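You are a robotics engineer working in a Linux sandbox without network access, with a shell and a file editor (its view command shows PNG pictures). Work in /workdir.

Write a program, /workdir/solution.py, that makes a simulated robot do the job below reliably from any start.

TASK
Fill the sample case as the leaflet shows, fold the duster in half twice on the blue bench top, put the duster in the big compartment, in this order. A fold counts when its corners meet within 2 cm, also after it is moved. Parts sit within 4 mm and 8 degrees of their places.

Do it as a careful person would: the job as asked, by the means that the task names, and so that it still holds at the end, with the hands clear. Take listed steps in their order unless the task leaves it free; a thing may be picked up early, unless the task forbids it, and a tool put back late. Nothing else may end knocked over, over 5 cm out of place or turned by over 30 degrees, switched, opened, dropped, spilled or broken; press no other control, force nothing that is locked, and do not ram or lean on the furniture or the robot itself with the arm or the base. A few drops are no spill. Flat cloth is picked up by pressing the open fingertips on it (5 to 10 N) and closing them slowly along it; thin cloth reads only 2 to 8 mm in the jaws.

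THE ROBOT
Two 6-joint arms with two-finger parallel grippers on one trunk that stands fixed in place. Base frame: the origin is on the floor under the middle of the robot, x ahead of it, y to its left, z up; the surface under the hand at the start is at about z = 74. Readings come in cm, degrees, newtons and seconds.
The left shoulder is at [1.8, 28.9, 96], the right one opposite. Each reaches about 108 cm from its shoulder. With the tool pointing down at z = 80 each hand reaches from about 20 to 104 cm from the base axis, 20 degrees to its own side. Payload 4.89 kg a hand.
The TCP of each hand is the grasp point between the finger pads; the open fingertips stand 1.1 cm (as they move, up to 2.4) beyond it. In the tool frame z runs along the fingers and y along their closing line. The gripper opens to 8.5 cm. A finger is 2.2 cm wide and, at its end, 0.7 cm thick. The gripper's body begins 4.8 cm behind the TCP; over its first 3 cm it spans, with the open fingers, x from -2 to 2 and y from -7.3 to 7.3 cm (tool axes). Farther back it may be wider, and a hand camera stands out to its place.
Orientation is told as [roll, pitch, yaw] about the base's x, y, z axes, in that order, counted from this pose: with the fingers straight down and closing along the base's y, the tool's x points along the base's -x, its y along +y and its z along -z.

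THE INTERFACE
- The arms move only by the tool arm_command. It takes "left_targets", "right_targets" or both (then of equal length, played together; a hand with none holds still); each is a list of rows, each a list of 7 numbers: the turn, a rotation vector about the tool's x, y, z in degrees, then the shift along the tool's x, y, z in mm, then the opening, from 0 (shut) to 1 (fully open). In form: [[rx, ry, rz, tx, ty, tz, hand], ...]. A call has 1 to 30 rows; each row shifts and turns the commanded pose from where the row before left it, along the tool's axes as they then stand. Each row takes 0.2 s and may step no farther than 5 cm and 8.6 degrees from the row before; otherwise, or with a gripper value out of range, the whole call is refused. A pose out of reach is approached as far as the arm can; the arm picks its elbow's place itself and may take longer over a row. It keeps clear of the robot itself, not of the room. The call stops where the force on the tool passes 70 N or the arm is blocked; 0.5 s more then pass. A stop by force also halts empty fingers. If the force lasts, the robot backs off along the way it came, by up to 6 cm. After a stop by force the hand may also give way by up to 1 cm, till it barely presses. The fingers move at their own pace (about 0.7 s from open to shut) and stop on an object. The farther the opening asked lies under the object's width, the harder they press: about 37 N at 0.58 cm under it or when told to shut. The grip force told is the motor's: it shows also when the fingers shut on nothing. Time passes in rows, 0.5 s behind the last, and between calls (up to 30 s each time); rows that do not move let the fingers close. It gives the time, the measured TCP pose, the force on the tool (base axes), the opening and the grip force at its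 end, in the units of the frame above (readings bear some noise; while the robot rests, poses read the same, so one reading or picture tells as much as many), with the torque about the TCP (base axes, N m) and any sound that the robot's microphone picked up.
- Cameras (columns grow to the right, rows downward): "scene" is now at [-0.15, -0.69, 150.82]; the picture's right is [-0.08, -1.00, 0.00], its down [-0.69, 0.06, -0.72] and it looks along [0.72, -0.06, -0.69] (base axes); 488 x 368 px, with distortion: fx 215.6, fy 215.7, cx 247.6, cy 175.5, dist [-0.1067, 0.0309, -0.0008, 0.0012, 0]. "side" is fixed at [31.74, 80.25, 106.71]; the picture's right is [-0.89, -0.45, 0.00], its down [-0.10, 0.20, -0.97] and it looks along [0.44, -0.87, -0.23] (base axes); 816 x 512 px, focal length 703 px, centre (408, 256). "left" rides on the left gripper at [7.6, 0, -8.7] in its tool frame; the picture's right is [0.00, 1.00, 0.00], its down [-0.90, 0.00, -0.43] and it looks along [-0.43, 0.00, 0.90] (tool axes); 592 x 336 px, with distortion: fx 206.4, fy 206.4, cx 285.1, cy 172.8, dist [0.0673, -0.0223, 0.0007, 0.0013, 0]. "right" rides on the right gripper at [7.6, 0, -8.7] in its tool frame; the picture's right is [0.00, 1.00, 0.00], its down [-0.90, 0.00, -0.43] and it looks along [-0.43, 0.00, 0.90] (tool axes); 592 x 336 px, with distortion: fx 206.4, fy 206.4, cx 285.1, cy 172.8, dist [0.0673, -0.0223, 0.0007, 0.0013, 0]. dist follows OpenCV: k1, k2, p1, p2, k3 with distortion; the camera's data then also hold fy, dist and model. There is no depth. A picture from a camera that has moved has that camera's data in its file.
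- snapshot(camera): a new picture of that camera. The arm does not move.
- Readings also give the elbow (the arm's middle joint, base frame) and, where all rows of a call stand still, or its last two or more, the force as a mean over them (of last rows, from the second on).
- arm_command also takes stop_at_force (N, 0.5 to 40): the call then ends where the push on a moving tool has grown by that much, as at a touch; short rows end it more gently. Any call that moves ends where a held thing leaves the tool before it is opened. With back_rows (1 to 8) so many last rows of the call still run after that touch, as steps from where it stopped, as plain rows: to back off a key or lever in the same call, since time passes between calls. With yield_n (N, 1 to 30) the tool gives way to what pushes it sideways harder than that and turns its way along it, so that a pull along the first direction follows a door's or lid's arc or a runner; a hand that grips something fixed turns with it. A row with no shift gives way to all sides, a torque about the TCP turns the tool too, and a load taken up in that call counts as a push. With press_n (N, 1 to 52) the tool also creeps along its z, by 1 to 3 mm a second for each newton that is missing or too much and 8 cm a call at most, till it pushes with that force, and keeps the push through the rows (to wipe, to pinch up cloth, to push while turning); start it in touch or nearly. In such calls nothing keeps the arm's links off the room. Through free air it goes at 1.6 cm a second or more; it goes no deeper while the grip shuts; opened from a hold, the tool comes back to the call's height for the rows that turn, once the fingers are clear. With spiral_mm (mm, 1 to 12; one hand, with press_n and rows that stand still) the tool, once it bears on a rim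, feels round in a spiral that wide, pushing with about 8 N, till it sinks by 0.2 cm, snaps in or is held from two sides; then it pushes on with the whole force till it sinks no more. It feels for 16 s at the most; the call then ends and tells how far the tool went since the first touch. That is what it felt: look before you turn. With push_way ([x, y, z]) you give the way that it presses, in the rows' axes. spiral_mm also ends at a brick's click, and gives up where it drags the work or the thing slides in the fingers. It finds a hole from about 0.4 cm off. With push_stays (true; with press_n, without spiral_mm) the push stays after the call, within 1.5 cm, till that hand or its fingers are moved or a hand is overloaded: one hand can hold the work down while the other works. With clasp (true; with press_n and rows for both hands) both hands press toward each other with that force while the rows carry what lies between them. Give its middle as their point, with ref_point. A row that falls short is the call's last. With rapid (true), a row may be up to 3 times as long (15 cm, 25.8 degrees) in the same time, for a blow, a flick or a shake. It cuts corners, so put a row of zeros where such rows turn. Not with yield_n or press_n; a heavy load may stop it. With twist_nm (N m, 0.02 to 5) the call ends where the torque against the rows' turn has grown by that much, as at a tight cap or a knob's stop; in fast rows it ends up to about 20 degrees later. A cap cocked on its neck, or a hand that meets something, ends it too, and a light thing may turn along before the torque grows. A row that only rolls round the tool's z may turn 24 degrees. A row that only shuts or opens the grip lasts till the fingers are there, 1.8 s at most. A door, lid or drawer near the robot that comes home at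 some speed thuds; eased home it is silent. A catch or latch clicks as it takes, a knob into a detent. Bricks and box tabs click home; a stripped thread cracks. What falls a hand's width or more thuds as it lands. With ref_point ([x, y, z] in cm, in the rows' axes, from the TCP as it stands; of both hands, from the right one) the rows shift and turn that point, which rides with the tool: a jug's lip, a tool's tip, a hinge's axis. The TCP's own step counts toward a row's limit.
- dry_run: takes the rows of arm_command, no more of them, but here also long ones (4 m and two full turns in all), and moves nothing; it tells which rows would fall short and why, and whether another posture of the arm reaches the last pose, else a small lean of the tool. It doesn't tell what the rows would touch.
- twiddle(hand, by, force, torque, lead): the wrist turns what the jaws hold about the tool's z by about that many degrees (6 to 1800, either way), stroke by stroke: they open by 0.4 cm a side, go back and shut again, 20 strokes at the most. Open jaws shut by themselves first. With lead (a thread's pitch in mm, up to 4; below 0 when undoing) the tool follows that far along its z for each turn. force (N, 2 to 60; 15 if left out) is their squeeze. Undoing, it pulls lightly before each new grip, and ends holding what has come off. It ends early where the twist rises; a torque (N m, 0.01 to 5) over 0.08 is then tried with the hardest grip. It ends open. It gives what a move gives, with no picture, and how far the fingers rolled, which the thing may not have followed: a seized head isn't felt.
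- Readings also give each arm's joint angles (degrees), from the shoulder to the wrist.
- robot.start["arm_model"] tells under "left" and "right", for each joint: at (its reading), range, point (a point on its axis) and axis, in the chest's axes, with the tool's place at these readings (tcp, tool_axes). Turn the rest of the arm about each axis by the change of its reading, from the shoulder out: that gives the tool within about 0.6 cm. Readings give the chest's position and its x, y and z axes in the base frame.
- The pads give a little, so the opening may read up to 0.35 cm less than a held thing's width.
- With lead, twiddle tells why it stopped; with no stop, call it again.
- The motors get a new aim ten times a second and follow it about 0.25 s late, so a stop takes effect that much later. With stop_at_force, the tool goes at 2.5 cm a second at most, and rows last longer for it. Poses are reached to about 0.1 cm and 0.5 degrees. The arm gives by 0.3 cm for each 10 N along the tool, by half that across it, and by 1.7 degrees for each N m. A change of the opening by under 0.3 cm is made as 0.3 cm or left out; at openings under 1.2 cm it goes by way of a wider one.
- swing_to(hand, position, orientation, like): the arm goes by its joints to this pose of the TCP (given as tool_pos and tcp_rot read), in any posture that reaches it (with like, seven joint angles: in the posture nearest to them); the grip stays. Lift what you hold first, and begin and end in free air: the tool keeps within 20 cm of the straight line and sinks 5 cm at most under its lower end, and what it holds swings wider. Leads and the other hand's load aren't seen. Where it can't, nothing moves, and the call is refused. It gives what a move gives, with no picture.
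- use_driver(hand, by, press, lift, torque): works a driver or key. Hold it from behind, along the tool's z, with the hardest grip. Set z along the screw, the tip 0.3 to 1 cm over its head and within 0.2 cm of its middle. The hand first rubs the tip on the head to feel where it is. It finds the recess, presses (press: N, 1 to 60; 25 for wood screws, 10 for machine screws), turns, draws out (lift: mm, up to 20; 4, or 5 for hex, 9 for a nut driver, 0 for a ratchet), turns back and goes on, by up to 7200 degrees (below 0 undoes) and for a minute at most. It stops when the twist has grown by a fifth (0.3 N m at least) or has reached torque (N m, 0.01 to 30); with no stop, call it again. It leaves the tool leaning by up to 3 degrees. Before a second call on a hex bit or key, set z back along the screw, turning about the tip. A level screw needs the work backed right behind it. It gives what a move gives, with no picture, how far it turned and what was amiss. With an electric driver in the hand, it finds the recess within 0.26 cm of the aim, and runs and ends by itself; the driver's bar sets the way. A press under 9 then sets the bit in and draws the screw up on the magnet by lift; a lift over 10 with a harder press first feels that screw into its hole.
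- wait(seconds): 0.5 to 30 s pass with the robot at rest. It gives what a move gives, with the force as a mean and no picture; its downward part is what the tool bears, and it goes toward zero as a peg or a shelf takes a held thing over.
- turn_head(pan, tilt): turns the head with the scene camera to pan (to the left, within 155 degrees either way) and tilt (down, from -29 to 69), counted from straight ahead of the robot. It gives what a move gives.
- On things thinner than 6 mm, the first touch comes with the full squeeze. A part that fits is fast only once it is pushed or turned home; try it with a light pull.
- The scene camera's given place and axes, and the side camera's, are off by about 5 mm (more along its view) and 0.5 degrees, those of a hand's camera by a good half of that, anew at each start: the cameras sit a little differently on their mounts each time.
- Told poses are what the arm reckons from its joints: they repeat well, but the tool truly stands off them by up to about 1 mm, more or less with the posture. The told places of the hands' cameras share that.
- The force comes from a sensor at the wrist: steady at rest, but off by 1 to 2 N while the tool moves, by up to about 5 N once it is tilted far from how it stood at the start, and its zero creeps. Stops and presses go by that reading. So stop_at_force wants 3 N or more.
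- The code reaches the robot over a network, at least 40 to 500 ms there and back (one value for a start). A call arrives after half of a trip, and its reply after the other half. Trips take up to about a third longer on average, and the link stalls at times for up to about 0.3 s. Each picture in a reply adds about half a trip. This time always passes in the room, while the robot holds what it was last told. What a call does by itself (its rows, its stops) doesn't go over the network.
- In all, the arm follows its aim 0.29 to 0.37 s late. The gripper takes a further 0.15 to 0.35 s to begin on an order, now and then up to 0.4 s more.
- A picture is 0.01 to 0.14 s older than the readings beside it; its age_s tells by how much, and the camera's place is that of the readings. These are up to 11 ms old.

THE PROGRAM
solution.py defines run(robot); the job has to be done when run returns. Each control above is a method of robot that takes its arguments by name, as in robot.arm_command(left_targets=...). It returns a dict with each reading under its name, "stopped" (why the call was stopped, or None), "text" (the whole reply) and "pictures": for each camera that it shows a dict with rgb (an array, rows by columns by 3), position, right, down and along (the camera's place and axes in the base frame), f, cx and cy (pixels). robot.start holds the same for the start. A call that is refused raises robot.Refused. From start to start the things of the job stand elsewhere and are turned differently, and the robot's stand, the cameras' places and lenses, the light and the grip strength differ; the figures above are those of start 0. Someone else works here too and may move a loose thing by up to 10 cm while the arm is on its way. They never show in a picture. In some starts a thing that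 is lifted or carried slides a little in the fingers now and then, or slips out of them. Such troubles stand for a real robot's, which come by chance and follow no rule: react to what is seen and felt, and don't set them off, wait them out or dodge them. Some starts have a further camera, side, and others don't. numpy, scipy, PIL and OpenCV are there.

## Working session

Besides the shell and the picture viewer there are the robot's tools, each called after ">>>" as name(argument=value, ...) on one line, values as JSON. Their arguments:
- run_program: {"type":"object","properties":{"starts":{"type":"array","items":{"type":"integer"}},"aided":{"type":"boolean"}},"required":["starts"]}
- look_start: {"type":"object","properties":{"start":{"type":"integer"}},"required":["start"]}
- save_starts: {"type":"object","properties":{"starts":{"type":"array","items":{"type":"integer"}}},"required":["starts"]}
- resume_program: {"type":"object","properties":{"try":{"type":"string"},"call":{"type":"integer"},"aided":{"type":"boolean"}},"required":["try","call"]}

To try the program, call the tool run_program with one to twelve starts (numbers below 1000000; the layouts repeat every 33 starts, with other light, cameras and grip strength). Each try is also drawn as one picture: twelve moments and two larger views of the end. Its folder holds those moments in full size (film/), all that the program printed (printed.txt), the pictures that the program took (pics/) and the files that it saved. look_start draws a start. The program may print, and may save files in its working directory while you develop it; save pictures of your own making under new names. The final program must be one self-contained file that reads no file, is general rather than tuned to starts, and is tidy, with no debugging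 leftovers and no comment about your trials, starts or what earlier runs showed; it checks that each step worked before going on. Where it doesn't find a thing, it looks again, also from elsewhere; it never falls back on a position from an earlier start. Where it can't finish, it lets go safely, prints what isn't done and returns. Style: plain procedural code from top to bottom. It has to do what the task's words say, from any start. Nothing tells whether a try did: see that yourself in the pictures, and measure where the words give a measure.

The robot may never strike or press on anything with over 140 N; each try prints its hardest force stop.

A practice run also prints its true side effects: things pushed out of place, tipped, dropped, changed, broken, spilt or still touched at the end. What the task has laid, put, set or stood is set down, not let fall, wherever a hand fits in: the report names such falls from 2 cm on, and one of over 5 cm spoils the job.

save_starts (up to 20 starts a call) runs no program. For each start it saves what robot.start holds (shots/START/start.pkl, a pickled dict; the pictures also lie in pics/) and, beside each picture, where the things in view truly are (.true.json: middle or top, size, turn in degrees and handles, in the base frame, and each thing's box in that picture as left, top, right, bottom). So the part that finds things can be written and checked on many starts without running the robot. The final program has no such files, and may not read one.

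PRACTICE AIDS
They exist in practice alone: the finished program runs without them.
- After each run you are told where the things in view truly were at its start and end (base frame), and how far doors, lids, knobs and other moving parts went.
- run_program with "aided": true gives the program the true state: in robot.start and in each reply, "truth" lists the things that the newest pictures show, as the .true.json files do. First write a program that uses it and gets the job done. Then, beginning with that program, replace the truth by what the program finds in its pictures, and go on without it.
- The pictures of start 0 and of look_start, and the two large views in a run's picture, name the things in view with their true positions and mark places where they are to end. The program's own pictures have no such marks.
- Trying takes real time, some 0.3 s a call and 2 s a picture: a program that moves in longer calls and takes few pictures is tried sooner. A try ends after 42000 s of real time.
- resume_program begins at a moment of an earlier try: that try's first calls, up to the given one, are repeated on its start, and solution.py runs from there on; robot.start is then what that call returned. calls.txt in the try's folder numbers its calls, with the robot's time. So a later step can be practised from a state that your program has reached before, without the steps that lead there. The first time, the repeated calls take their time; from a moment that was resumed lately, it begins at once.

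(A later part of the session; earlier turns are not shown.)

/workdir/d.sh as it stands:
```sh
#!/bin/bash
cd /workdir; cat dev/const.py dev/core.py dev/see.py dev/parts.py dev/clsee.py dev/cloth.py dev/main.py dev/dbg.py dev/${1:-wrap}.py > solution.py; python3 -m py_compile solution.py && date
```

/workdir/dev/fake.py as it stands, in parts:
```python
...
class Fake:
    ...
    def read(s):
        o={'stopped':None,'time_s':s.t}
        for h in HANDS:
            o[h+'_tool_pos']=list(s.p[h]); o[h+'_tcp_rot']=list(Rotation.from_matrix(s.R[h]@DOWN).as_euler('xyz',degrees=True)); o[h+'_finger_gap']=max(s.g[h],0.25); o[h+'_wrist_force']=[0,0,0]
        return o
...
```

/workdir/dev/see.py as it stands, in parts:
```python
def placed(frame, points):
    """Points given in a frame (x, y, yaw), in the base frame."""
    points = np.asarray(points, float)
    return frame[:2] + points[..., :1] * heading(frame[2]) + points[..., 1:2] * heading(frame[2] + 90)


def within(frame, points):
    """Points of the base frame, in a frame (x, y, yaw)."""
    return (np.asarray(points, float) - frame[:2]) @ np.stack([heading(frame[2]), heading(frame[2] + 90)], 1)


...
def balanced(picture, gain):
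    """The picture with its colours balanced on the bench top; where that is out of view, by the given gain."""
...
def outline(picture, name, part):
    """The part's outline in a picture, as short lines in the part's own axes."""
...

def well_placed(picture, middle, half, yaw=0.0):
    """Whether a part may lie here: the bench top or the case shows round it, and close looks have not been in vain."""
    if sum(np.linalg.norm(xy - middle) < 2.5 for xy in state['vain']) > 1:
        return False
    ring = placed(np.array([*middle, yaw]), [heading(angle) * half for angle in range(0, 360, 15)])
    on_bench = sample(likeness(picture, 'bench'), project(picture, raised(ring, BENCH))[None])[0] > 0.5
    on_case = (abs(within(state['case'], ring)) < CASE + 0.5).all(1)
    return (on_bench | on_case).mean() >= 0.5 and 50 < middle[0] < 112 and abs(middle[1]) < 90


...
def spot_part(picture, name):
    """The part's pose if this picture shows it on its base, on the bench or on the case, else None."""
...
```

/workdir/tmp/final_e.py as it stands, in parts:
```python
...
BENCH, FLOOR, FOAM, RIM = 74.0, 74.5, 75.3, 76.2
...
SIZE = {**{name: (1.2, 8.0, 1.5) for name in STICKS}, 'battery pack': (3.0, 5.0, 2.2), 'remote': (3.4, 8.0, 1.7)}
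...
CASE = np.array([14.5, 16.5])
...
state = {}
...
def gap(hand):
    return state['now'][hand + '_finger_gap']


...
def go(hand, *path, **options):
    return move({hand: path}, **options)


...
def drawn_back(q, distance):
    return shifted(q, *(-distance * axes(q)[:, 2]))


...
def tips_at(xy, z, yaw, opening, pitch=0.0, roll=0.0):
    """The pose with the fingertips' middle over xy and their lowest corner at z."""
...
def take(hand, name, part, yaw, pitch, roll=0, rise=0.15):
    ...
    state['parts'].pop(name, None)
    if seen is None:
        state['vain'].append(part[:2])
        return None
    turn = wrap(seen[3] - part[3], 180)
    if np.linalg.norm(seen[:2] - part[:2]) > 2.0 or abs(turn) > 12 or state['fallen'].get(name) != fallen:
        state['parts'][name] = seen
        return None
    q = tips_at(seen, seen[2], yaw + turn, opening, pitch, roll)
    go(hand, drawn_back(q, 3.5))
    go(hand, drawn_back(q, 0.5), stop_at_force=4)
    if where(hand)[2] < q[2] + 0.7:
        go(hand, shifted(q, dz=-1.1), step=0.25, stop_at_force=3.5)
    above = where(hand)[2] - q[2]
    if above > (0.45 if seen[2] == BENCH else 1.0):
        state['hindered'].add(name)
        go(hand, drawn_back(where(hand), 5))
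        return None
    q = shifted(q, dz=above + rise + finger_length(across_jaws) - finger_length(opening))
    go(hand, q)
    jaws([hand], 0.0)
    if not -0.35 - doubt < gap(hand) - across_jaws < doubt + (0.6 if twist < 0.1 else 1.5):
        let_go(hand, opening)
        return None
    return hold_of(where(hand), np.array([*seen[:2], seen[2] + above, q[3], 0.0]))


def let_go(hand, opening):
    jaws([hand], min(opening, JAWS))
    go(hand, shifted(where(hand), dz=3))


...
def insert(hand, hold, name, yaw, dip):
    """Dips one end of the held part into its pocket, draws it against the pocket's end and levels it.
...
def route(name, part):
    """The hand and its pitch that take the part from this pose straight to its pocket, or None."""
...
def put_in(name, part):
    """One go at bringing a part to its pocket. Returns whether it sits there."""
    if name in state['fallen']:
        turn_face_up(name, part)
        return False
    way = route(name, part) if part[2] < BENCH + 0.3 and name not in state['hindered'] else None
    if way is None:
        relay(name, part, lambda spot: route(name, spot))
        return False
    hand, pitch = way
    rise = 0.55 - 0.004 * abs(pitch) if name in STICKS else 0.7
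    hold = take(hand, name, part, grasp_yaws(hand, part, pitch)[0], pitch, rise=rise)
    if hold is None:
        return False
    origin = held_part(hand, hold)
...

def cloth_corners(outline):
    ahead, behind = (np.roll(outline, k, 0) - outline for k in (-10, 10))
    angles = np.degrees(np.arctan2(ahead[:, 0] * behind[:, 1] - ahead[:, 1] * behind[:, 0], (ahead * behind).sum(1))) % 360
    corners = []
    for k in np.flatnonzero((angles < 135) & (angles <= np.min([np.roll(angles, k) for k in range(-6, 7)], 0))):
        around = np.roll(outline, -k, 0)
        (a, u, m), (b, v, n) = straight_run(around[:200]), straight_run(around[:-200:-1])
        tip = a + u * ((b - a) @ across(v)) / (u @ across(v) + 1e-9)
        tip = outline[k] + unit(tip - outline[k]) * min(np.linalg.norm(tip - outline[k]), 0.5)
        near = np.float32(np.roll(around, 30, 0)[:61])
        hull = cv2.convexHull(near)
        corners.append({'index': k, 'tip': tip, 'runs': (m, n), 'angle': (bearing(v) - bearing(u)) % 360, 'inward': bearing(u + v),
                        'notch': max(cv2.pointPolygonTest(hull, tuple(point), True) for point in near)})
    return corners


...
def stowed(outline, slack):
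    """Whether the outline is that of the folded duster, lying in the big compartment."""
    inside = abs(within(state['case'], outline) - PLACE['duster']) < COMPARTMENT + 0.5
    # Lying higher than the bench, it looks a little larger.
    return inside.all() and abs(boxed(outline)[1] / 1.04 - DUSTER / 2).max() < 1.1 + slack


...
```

```bash
cd /workdir && python3 - <<'EOF'
def sub(p,*pairs):
    s=open(p).read()
    for old,new in pairs:
        assert s.count(old)==1,(p,old); s=s.replace(old,new)
    open(p,'w').write(s)
sub('dev/see.py',("""def well_placed(""",'''def propped(name, part):
    """Whether the part lies across the case's rim."""
    spine = placed(part[[0, 1, 3]], np.linspace((-0.4, 0), (0.4, 0), 7) * SIZE[name][1])
    inside = (abs(within(state['case'], spine)) < CASE).all(1)
    return inside.any() and not inside.all()


def well_placed('''))
sub('dev/parts.py',
("""    q = tips_at(seen, seen[2], yaw + turn, opening, pitch, roll)
    go(hand, drawn_back(q, 3.5))
""","""    q, on_rim = tips_at(seen, seen[2], yaw + turn, opening, pitch, roll), propped(name, seen)
    go(hand, drawn_back(q, 5.5 if on_rim else 3.5))
"""),
("""    if above > (0.45 if seen[2] == BENCH else 1.0):
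""","""    if above > (RIM + 0.4 - seen[2] if on_rim else 0.45 if seen[2] == BENCH else 1.0):
"""),
("""    if not -0.35 - doubt < gap(hand) - across_jaws < doubt + (0.6 if twist < 0.1 else 1.5):
        let_go(hand, opening)
""","""    if not -0.6 - doubt < gap(hand) - across_jaws < doubt + (0.6 if twist < 0.1 else 1.5):
        if on_rim and twist < 1:
            state['hindered'].add(name)
        let_go(hand, opening)
"""),
("""    way = route(name, part) if part[2] < BENCH + 0.3 and name not in state['hindered'] else None
""","""    lies_free = part[2] < BENCH + 0.3 and not propped(name, part) and name not in state['hindered']
    way = route(name, part) if lies_free else None
"""))
sub('dev/clsee.py',("""def cloth_corners(outline):
    ahead, behind = (np.roll(outline, k, 0) - outline for k in (-10, 10))
    angles = np.degrees(np.arctan2(ahead[:, 0] * behind[:, 1] - ahead[:, 1] * behind[:, 0], (ahead * behind).sum(1))) % 360
    corners = []
""",'''def inner_angles(outline, span):
    """The cloth's angle at each point of its outline, taken over this many points each way."""
    ahead, behind = (np.roll(outline, k, 0) - outline for k in (-span, span))
    return np.degrees(np.arctan2(ahead[:, 0] * behind[:, 1] - ahead[:, 1] * behind[:, 0], (ahead * behind).sum(1))) % 360


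def cloth_corners(outline):
    angles, corners = inner_angles(outline, 10), []
'''))
sub('dev/main.py',("""    # Lying higher than the bench, it looks a little larger.
    return inside.all() and abs""","""    # Corners that do not meet make a step in the outline.
    stepped = inner_angles(outline, 3).max() > 215 + 40 * slack
    # Lying higher than the bench, it looks a little larger.
    return inside.all() and not stepped and abs"""),
('''is that of the folded duster, lying in''','''is that of the neatly folded duster, lying in'''))
EOF
python3 final.py tmp/final_e.py && python3 chk.py tmp/final_e.py && cat > dev/t56.py <<'EOF'
import glob, json, sys, cv2, numpy as np, pickle, re
sys.path.insert(0,'/workdir/tmp')
import final_d as A, final_e as B
C={}
for f,r in (('tmp/judge.py','030'),('tmp/judge31.py','031')):
    for m in re.finditer(r'^(\d+):\(\((.*?)\)',open(f).read(),re.M): C[f'{r}_start{m[1]}']=np.array(eval(m[2]),float)
def load(S,f):
    d=json.load(open(f[:-4]+'.json'))
    p={k:(np.array(v,float) if isinstance(v,list) else v) for k,v in d.items()}
    p['rgb']=cv2.imread(f)[...,::-1].copy()
    p=S.balanced(p,np.ones(3,np.float32)); p['shown']=np.ones_like(p['rgb'][...,0]); return p
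G=pickle.load(open('tmp/gains.pkl','rb'))
fs=[f for f,g in G.items() if g<0.87 and f.split('/')[1] in C and 'scene' not in f and '345' not in f.split('/')[1]]
print(len(fs)); n=0
for f in fs[::max(1,len(fs)//70)]:
    r=[]
    for S in (A,B):
        S.state.update(case=C[f.split('/')[1]],vain=[],seated=set())
        p=load(S,f); r.append({name:q[[0,1]] for name in S.PARTS for q in [S.spot_part(p,name)] if q is not None})
    n+=len(r[0])
    d=[(k,r[0].get(k,np.zeros(0)).round(1).tolist(),r[1].get(k,np.zeros(0)).round(1).tolist()) for k in {*r[0],*r[1]} if k not in r[0] or k not in r[1] or np.linalg.norm(r[0][k]-r[1][k])>0.1]
    if d: print(f[5:],'%.2f'%G[f],d)
print(n,'found by old')
EOF
timeout 570 python3 dev/t56.py
```

```text
undefined set()
unused set()
longest line 136 lines 1717
114
030_start329/pics/270_right.png 0.86 [('purple', [90.5, -3.0], [90.4, -3.1])]
030_start330/pics/346_left.png 0.83 [('pink', [], [73.2, -7.2])]
030_start330/pics/359_left.png 0.84 [('pink', [], [73.2, -7.2])]
030_start330/pics/391_left.png 0.78 [('battery pack', [], [74.3, 13.4]), ('pink', [70.0, -6.8], [73.2, -7.2])]
030_start332/pics/000_left.png 0.76 [('white', [], [68.7, -40.5])]
030_start332/pics/008_left.png 0.86 [('purple', [], [80.0, -52.5])]
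030_start332/pics/302_left.png 0.82 [('battery pack', [95.1, 2.6], [97.0, 1.8]), ('pink', [], [75.5, 2.1])]
030_start332/pics/308_left.png 0.79 [('pink', [75.7, -17.9], [76.7, 1.7])]
030_start332/pics/451_left.png 0.79 [('battery pack', [], [96.3, 2.8]), ('pink', [], [76.7, 1.7])]
030_start332/pics/517_left.png 0.78 [('pink', [], [76.6, 1.7])]
030_start332/pics/519_left.png 0.81 [('battery pack', [], [95.1, 2.8]), ('pink', [], [75.5, 2.2])]
030_start332/pics/525_left.png 0.75 [('purple', [75.5, -1.2], [75.2, -1.0]), ('white', [], [75.4, 5.5]), ('pink', [], [75.4, 2.2])]
030_start332/pics/531_left.png 0.77 [('battery pack', [], [96.9, 1.9]), ('pink', [], [75.5, 2.2])]
030_start332/pics/549_left.png 0.80 [('battery pack', [96.2, 2.8], [96.3, 2.8]), ('pink', [76.6, 1.2], [76.6, 1.7])]
030_start332/pics/551_left.png 0.79 [('battery pack', [], [95.1, 2.5]), ('pink', [], [76.5, 1.4])]
030_start332/pics/558_left.png 0.77 [('battery pack', [], [95.1, 2.4]), ('white', [], [75.7, 5.1]), ('pink', [], [75.5, 1.9])]
030_start332/pics/564_left.png 0.76 [('battery pack', [], [95.2, 2.4]), ('remote', [], [86.4, 3.2]), ('white', [], [75.8, 5.1]), ('pink', [75.4, -2.7], [75.5, 1.9])]
030_start332/pics/589_left.png 0.76 [('battery pack', [], [95.1, 2.4]), ('remote', [], [86.5, 3.2]), ('white', [], [75.8, 5.1]), ('pink', [75.8, 0.8], [75.5, 1.9])]
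030_start332/pics/595_left.png 0.75 [('purple', [75.4, -1.3], [75.3, -1.3]), ('white', [], [75.8, 5.0]), ('pink', [], [75.5, 1.9])]
030_start333/pics/189_right.png 0.81 [('remote', [], [92.2, -16.6])]
031_start327/pics/423_left.png 0.85 [('pink', [82.8, 12.2], [82.9, 12.2])]
031_start327/pics/455_left.png 0.84 [('purple', [80.5, 12.9], [])]
031_start336/pics/604_left.png 0.81 [('purple', [88.2, -4.7], [88.3, -4.6])]
031_start336/pics/631_left.png 0.86 [('pink', [89.8, 10.8], [87.8, -4.9])]
031_start336/pics/638_left.png 0.81 [('purple', [86.6, -4.5], []), ('pink', [], [89.9, 10.8])]
031_start336/pics/663_left.png 0.85 [('purple', [88.0, -5.0], [])]
031_start336/pics/669_left.png 0.81 [('purple', [86.6, -4.5], [88.0, -4.9])]
031_start336/pics/255_right.png 0.84 [('pink', [87.3, -9.4], [87.2, -9.4])]
031_start337/pics/351_left.png 0.78 [('pink', [], [67.4, -3.9])]
031_start337/pics/410_left.png 0.84 [('pink', [67.6, -6.4], [])]
031_start337/pics/437_left.png 0.83 [('pink', [67.5, -6.6], [])]
031_start337/pics/450_left.png 0.86 [('purple', [67.1, -6.1], [67.5, -6.2])]
031_start337/pics/474_left.png 0.82 [('battery pack', [], [84.6, 4.2]), ('purple', [67.1, -6.1], [67.4, -6.2])]
031_start337/pics/481_left.png 0.83 [('purple', [67.1, -6.2], [67.5, -6.2])]
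031_start342/pics/349_right.png 0.85 [('pink', [89.6, 12.5], [89.6, 11.9]), ('purple', [86.4, 12.6], [86.3, 12.5])]
031_start342/pics/358_right.png 0.78 [('battery pack', [], [88.1, -9.3]), ('purple', [86.2, 12.6], [86.1, 12.4])]
031_start346/pics/205_right.png 0.83 [('white', [72.2, -10.0], [72.3, -9.0])]
620 found by old
```

```bash
cd /workdir; ls; ls tmp | head -100; wc -l solution.py tmp/final_e.py; diff tmp/final_d.py tmp/final_e.py
```

```text
__pycache__
b.sh
chk.py
cv.py
cz.py
d.sh
dev
final.py
lg.py
mont.py
pics
pm.py
raw.py
runs
seq.py
shots
solution.py
start0
summ.py
tl.py
tmp
vw.py
__pycache__
a.png
a.py
b.png
final.py
final_a.py
final_b.py
final_c.py
final_d.py
final_e.py
gains.pkl
inhand.pkl
judge.py
judge31.py
k.py
near.pkl
oh.py
outl.pkl
patch.py
  1698 solution.py
  1717 tmp/final_e.py
  3415 total
318c318,320
<         tones = np.float32([colour, np.minimum(colour, 255 * gain)])
---
>         # In a bright picture colours are clipped, but only white is clipped in all three channels.
>         exposure = 1.0 if name == 'white' else min(1.0, 0.86 * (255 * gain / colour).max())
>         tones = np.float32([colour, np.minimum(exposure * np.array(colour), 255 * gain)])
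345a348
>     bright = min(bright, 250 * picture['gain'].mean())
347c350
<             * np.clip((picture['light'] - dim) / (bright - dim), 0, 1))
---
>             * np.clip((picture['light'] - dim) / max(bright - dim, 10), 0, 1))
539a543,549
> def propped(name, part):
>     """Whether the part lies across the case's rim."""
>     spine = placed(part[[0, 1, 3]], np.linspace((-0.4, 0), (0.4, 0), 7) * SIZE[name][1])
>     inside = (abs(within(state['case'], spine)) < CASE).all(1)
>     return inside.any() and not inside.all()
> 
> 
823,824c833,834
<     q = tips_at(seen, seen[2], yaw + turn, opening, pitch, roll)
<     go(hand, drawn_back(q, 3.5))
---
>     q, on_rim = tips_at(seen, seen[2], yaw + turn, opening, pitch, roll), propped(name, seen)
>     go(hand, drawn_back(q, 5.5 if on_rim else 3.5))
829c839
<     if above > (0.45 if seen[2] == BENCH else 1.0):
---
>     if above > (RIM + 0.4 - seen[2] if on_rim else 0.45 if seen[2] == BENCH else 1.0):
836c846,848
<     if not -0.35 - doubt < gap(hand) - across_jaws < doubt + (0.6 if twist < 0.1 else 1.5):
---
>     if not -0.6 - doubt < gap(hand) - across_jaws < doubt + (0.6 if twist < 0.1 else 1.5):
>         if on_rim and twist < 1:
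>             state['hindered'].add(name)
1053c1065,1066
<     way = route(name, part) if part[2] < BENCH + 0.3 and name not in state['hindered'] else None
---
>     lies_free = part[2] < BENCH + 0.3 and not propped(name, part) and name not in state['hindered']
>     way = route(name, part) if lies_free else None
1136a1150,1155
> def inner_angles(outline, span):
>     """The cloth's angle at each point of its outline, taken over this many points each way."""
>     ahead, behind = (np.roll(outline, k, 0) - outline for k in (-span, span))
>     return np.degrees(np.arctan2(ahead[:, 0] * behind[:, 1] - ahead[:, 1] * behind[:, 0], (ahead * behind).sum(1))) % 360
> 
> 
1138,1140c1157
<     ahead, behind = (np.roll(outline, k, 0) - outline for k in (-10, 10))
<     angles = np.degrees(np.arctan2(ahead[:, 0] * behind[:, 1] - ahead[:, 1] * behind[:, 0], (ahead * behind).sum(1))) % 360
<     corners = []
---
>     angles, corners = inner_angles(outline, 10), []
1607c1624
<     """Whether the outline is that of the folded duster, lying in the big compartment."""
---
>     """Whether the outline is that of the neatly folded duster, lying in the big compartment."""
1608a1626,1627
>     # Corners that do not meet make a step in the outline.
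>     stepped = inner_angles(outline, 3).max() > 215 + 40 * slack
1610c1629
<     return inside.all() and abs(boxed(outline)[1] / 1.04 - DUSTER / 2).max() < 1.1 + slack
---
>     return inside.all() and not stepped and abs(boxed(outline)[1] / 1.04 - DUSTER / 2).max() < 1.1 + slack
```

```bash
cd /workdir; cmp solution.py tmp/final_d.py && echo "solution.py = version of run 031"; python3 -m py_compile solution.py && echo compiles; python3 chk.py; echo "--- imports / file access / leftovers"; grep -nE "^(import|from) " solution.py; grep -nE "open\(|pickle|imwrite|imread|\.save\(|truth|np\.load|TODO|debug" solution.py; echo "--- words about trials"; grep -niE "#.*(trial|run 0|start [0-9]|earlier run)" solution.py; echo "--- prints"; grep -n "print(" solution.py; echo "--- printed in run 031"; for d in runs/031*; do echo "$d: $(tr '\n' '|' < $d/printed.txt | cut -c1-300)"; done; echo; python3 tmp/judge31.py; sed -n 1,30p solution.py
```

```text
solution.py = version of run 031
compiles
undefined set()
unused set()
longest line 136 lines 1698
--- imports / file access / leftovers
1:import cv2
2:import numpy as np
3:from scipy.spatial.transform import Rotation
--- words about trials
--- prints
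1629:        print(f'{step.__name__} was broken off: {trouble}')
1677:        print('The sample case was not found.')
1698:    print('Not done: ' + '; '.join(undone) + '.' if undone else 'Done.')
--- printed in run 031
runs/031_start327: Done.|
runs/031_start336: Done.|
runs/031_start337: Done.|
runs/031_start338: Done.|
runs/031_start339: Done.|
runs/031_start340: Done.|
runs/031_start341: Done.|
runs/031_start342: Done.|
runs/031_start343: Done.|
runs/031_start344: Done.|
runs/031_start345: Not done: the orange is not in its pocket; the white is not in its pocket.|
runs/031_start346: Done.|

327 worst part 3.0 mm 1 deg corners 0.59 cm
336 worst part 2.7 mm 0 deg corners 1.46 cm
337 worst part 2.3 mm 1 deg corners 0.88 cm
338 worst part 2.2 mm 0 deg corners 0.47 cm
339 worst part 3.6 mm 1 deg corners 0.99 cm
340 worst part 2.9 mm 1 deg corners 0.54 cm
341 worst part 2.5 mm 1 deg corners 0.65 cm
342 worst part 2.5 mm 1 deg corners 1.12 cm
343 worst part 2.5 mm 1 deg corners 0.85 cm
344 worst part 1.9 mm 1 deg corners 1.33 cm
345 worst part 468.2 mm 87 deg corners 3.05 cm
346 worst part 1.7 mm 1 deg corners 0.62 cm
import cv2
import numpy as np
from scipy.spatial.transform import Rotation

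# Lengths are in cm and angles in degrees, all in the base frame.
HANDS = ('left', 'right')
SIDE = {'left': 1.0, 'right': -1.0}
OTHER = {'left': 'right', 'right': 'left'}
# The tool's axes with the fingers straight down, the widest opening, and the hand camera's place in the tool's axes.
DOWN = np.diag([-1.0, 1.0, -1.0])
JAWS = 8.5
CAMERA = np.array([7.6, 0.0, -8.7])
# The x and z of the upper front edge of the robot's trunk.
TRUNK = np.array([15.4, 80.0])

# The heights of the bench top, of the pockets' floor, of the foam and of the case's rim.
BENCH, FLOOR, FOAM, RIM = 74.0, 74.5, 75.3, 76.2
# The heights of a held part's underside on its way and over its pocket.
CARRY, HOVER = 78.5, 77.4
# The parts in the leaflet's order: their width, length and height, and the middle of their pockets in the case's frame.
STICKS = ('red', 'orange', 'yellow', 'green', 'blue', 'purple', 'pink', 'white')
PARTS = STICKS + ('battery pack', 'remote')
SIZE = {**{name: (1.2, 8.0, 1.5) for name in STICKS}, 'battery pack': (3.0, 5.0, 2.2), 'remote': (3.4, 8.0, 1.7)}
PLACE = {**{name: (3.272 * (k - 3.5), 10.4) for k, name in enumerate(STICKS)},
         'battery pack': (9.93, -10.35), 'remote': (9.93, -1.12), 'duster': (-4.0, -6.0)}
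# The width, length and height with which these parts may lie after a fall: on a side, upside down, or on an end.
FALLEN = {'battery pack': ((2.2, 5.0, 3.0), (3.0, 5.0, 2.2), (2.2, 3.0, 5.0)), 'remote': ((1.7, 8.0, 3.4), (3.4, 8.0, 1.7))}
# A pocket's play, the height of a stick's domed top, the opening above which a held stick lies on its side,
# and the tilt with which a part is dipped into its pocket.
PLAY, DOME, ON_ITS_SIDE, DIP = 0.15, 0.25, 1.32, 9.0
```

```bash
cd /workdir; ls runs/031_start345 | head; for d in runs/031*; do echo "$d calls=$(wc -l < $d/calls.txt)"; done; head -5 runs/031_start345/calls.txt; echo; grep -icE "thud|left the tool|slip|leaves" runs/031*/calls.txt
```

```text
calls.txt
film
film.png
pics
printed.txt
solution.py
runs/031_start327 calls=431
runs/031_start336 calls=642
runs/031_start337 calls=450
runs/031_start338 calls=373
runs/031_start339 calls=388
runs/031_start340 calls=508
runs/031_start341 calls=661
runs/031_start342 calls=391
runs/031_start343 calls=554
runs/031_start344 calls=399
runs/031_start345 calls=1235
runs/031_start346 calls=413
1 2.7 s arm_command
2 4.9 s arm_command
3 5.0 s snapshot
4 10.1 s arm_command
5 14.6 s arm_command

runs/031_start327/calls.txt:0
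runs/031_start336/calls.txt:0
runs/031_start337/calls.txt:0
runs/031_start338/calls.txt:0
runs/031_start339/calls.txt:0
runs/031_start340/calls.txt:0
runs/031_start341/calls.txt:0
runs/031_start342/calls.txt:0
runs/031_start343/calls.txt:0
runs/031_start344/calls.txt:0
runs/031_start345/calls.txt:0
runs/031_start346/calls.txt:0
```

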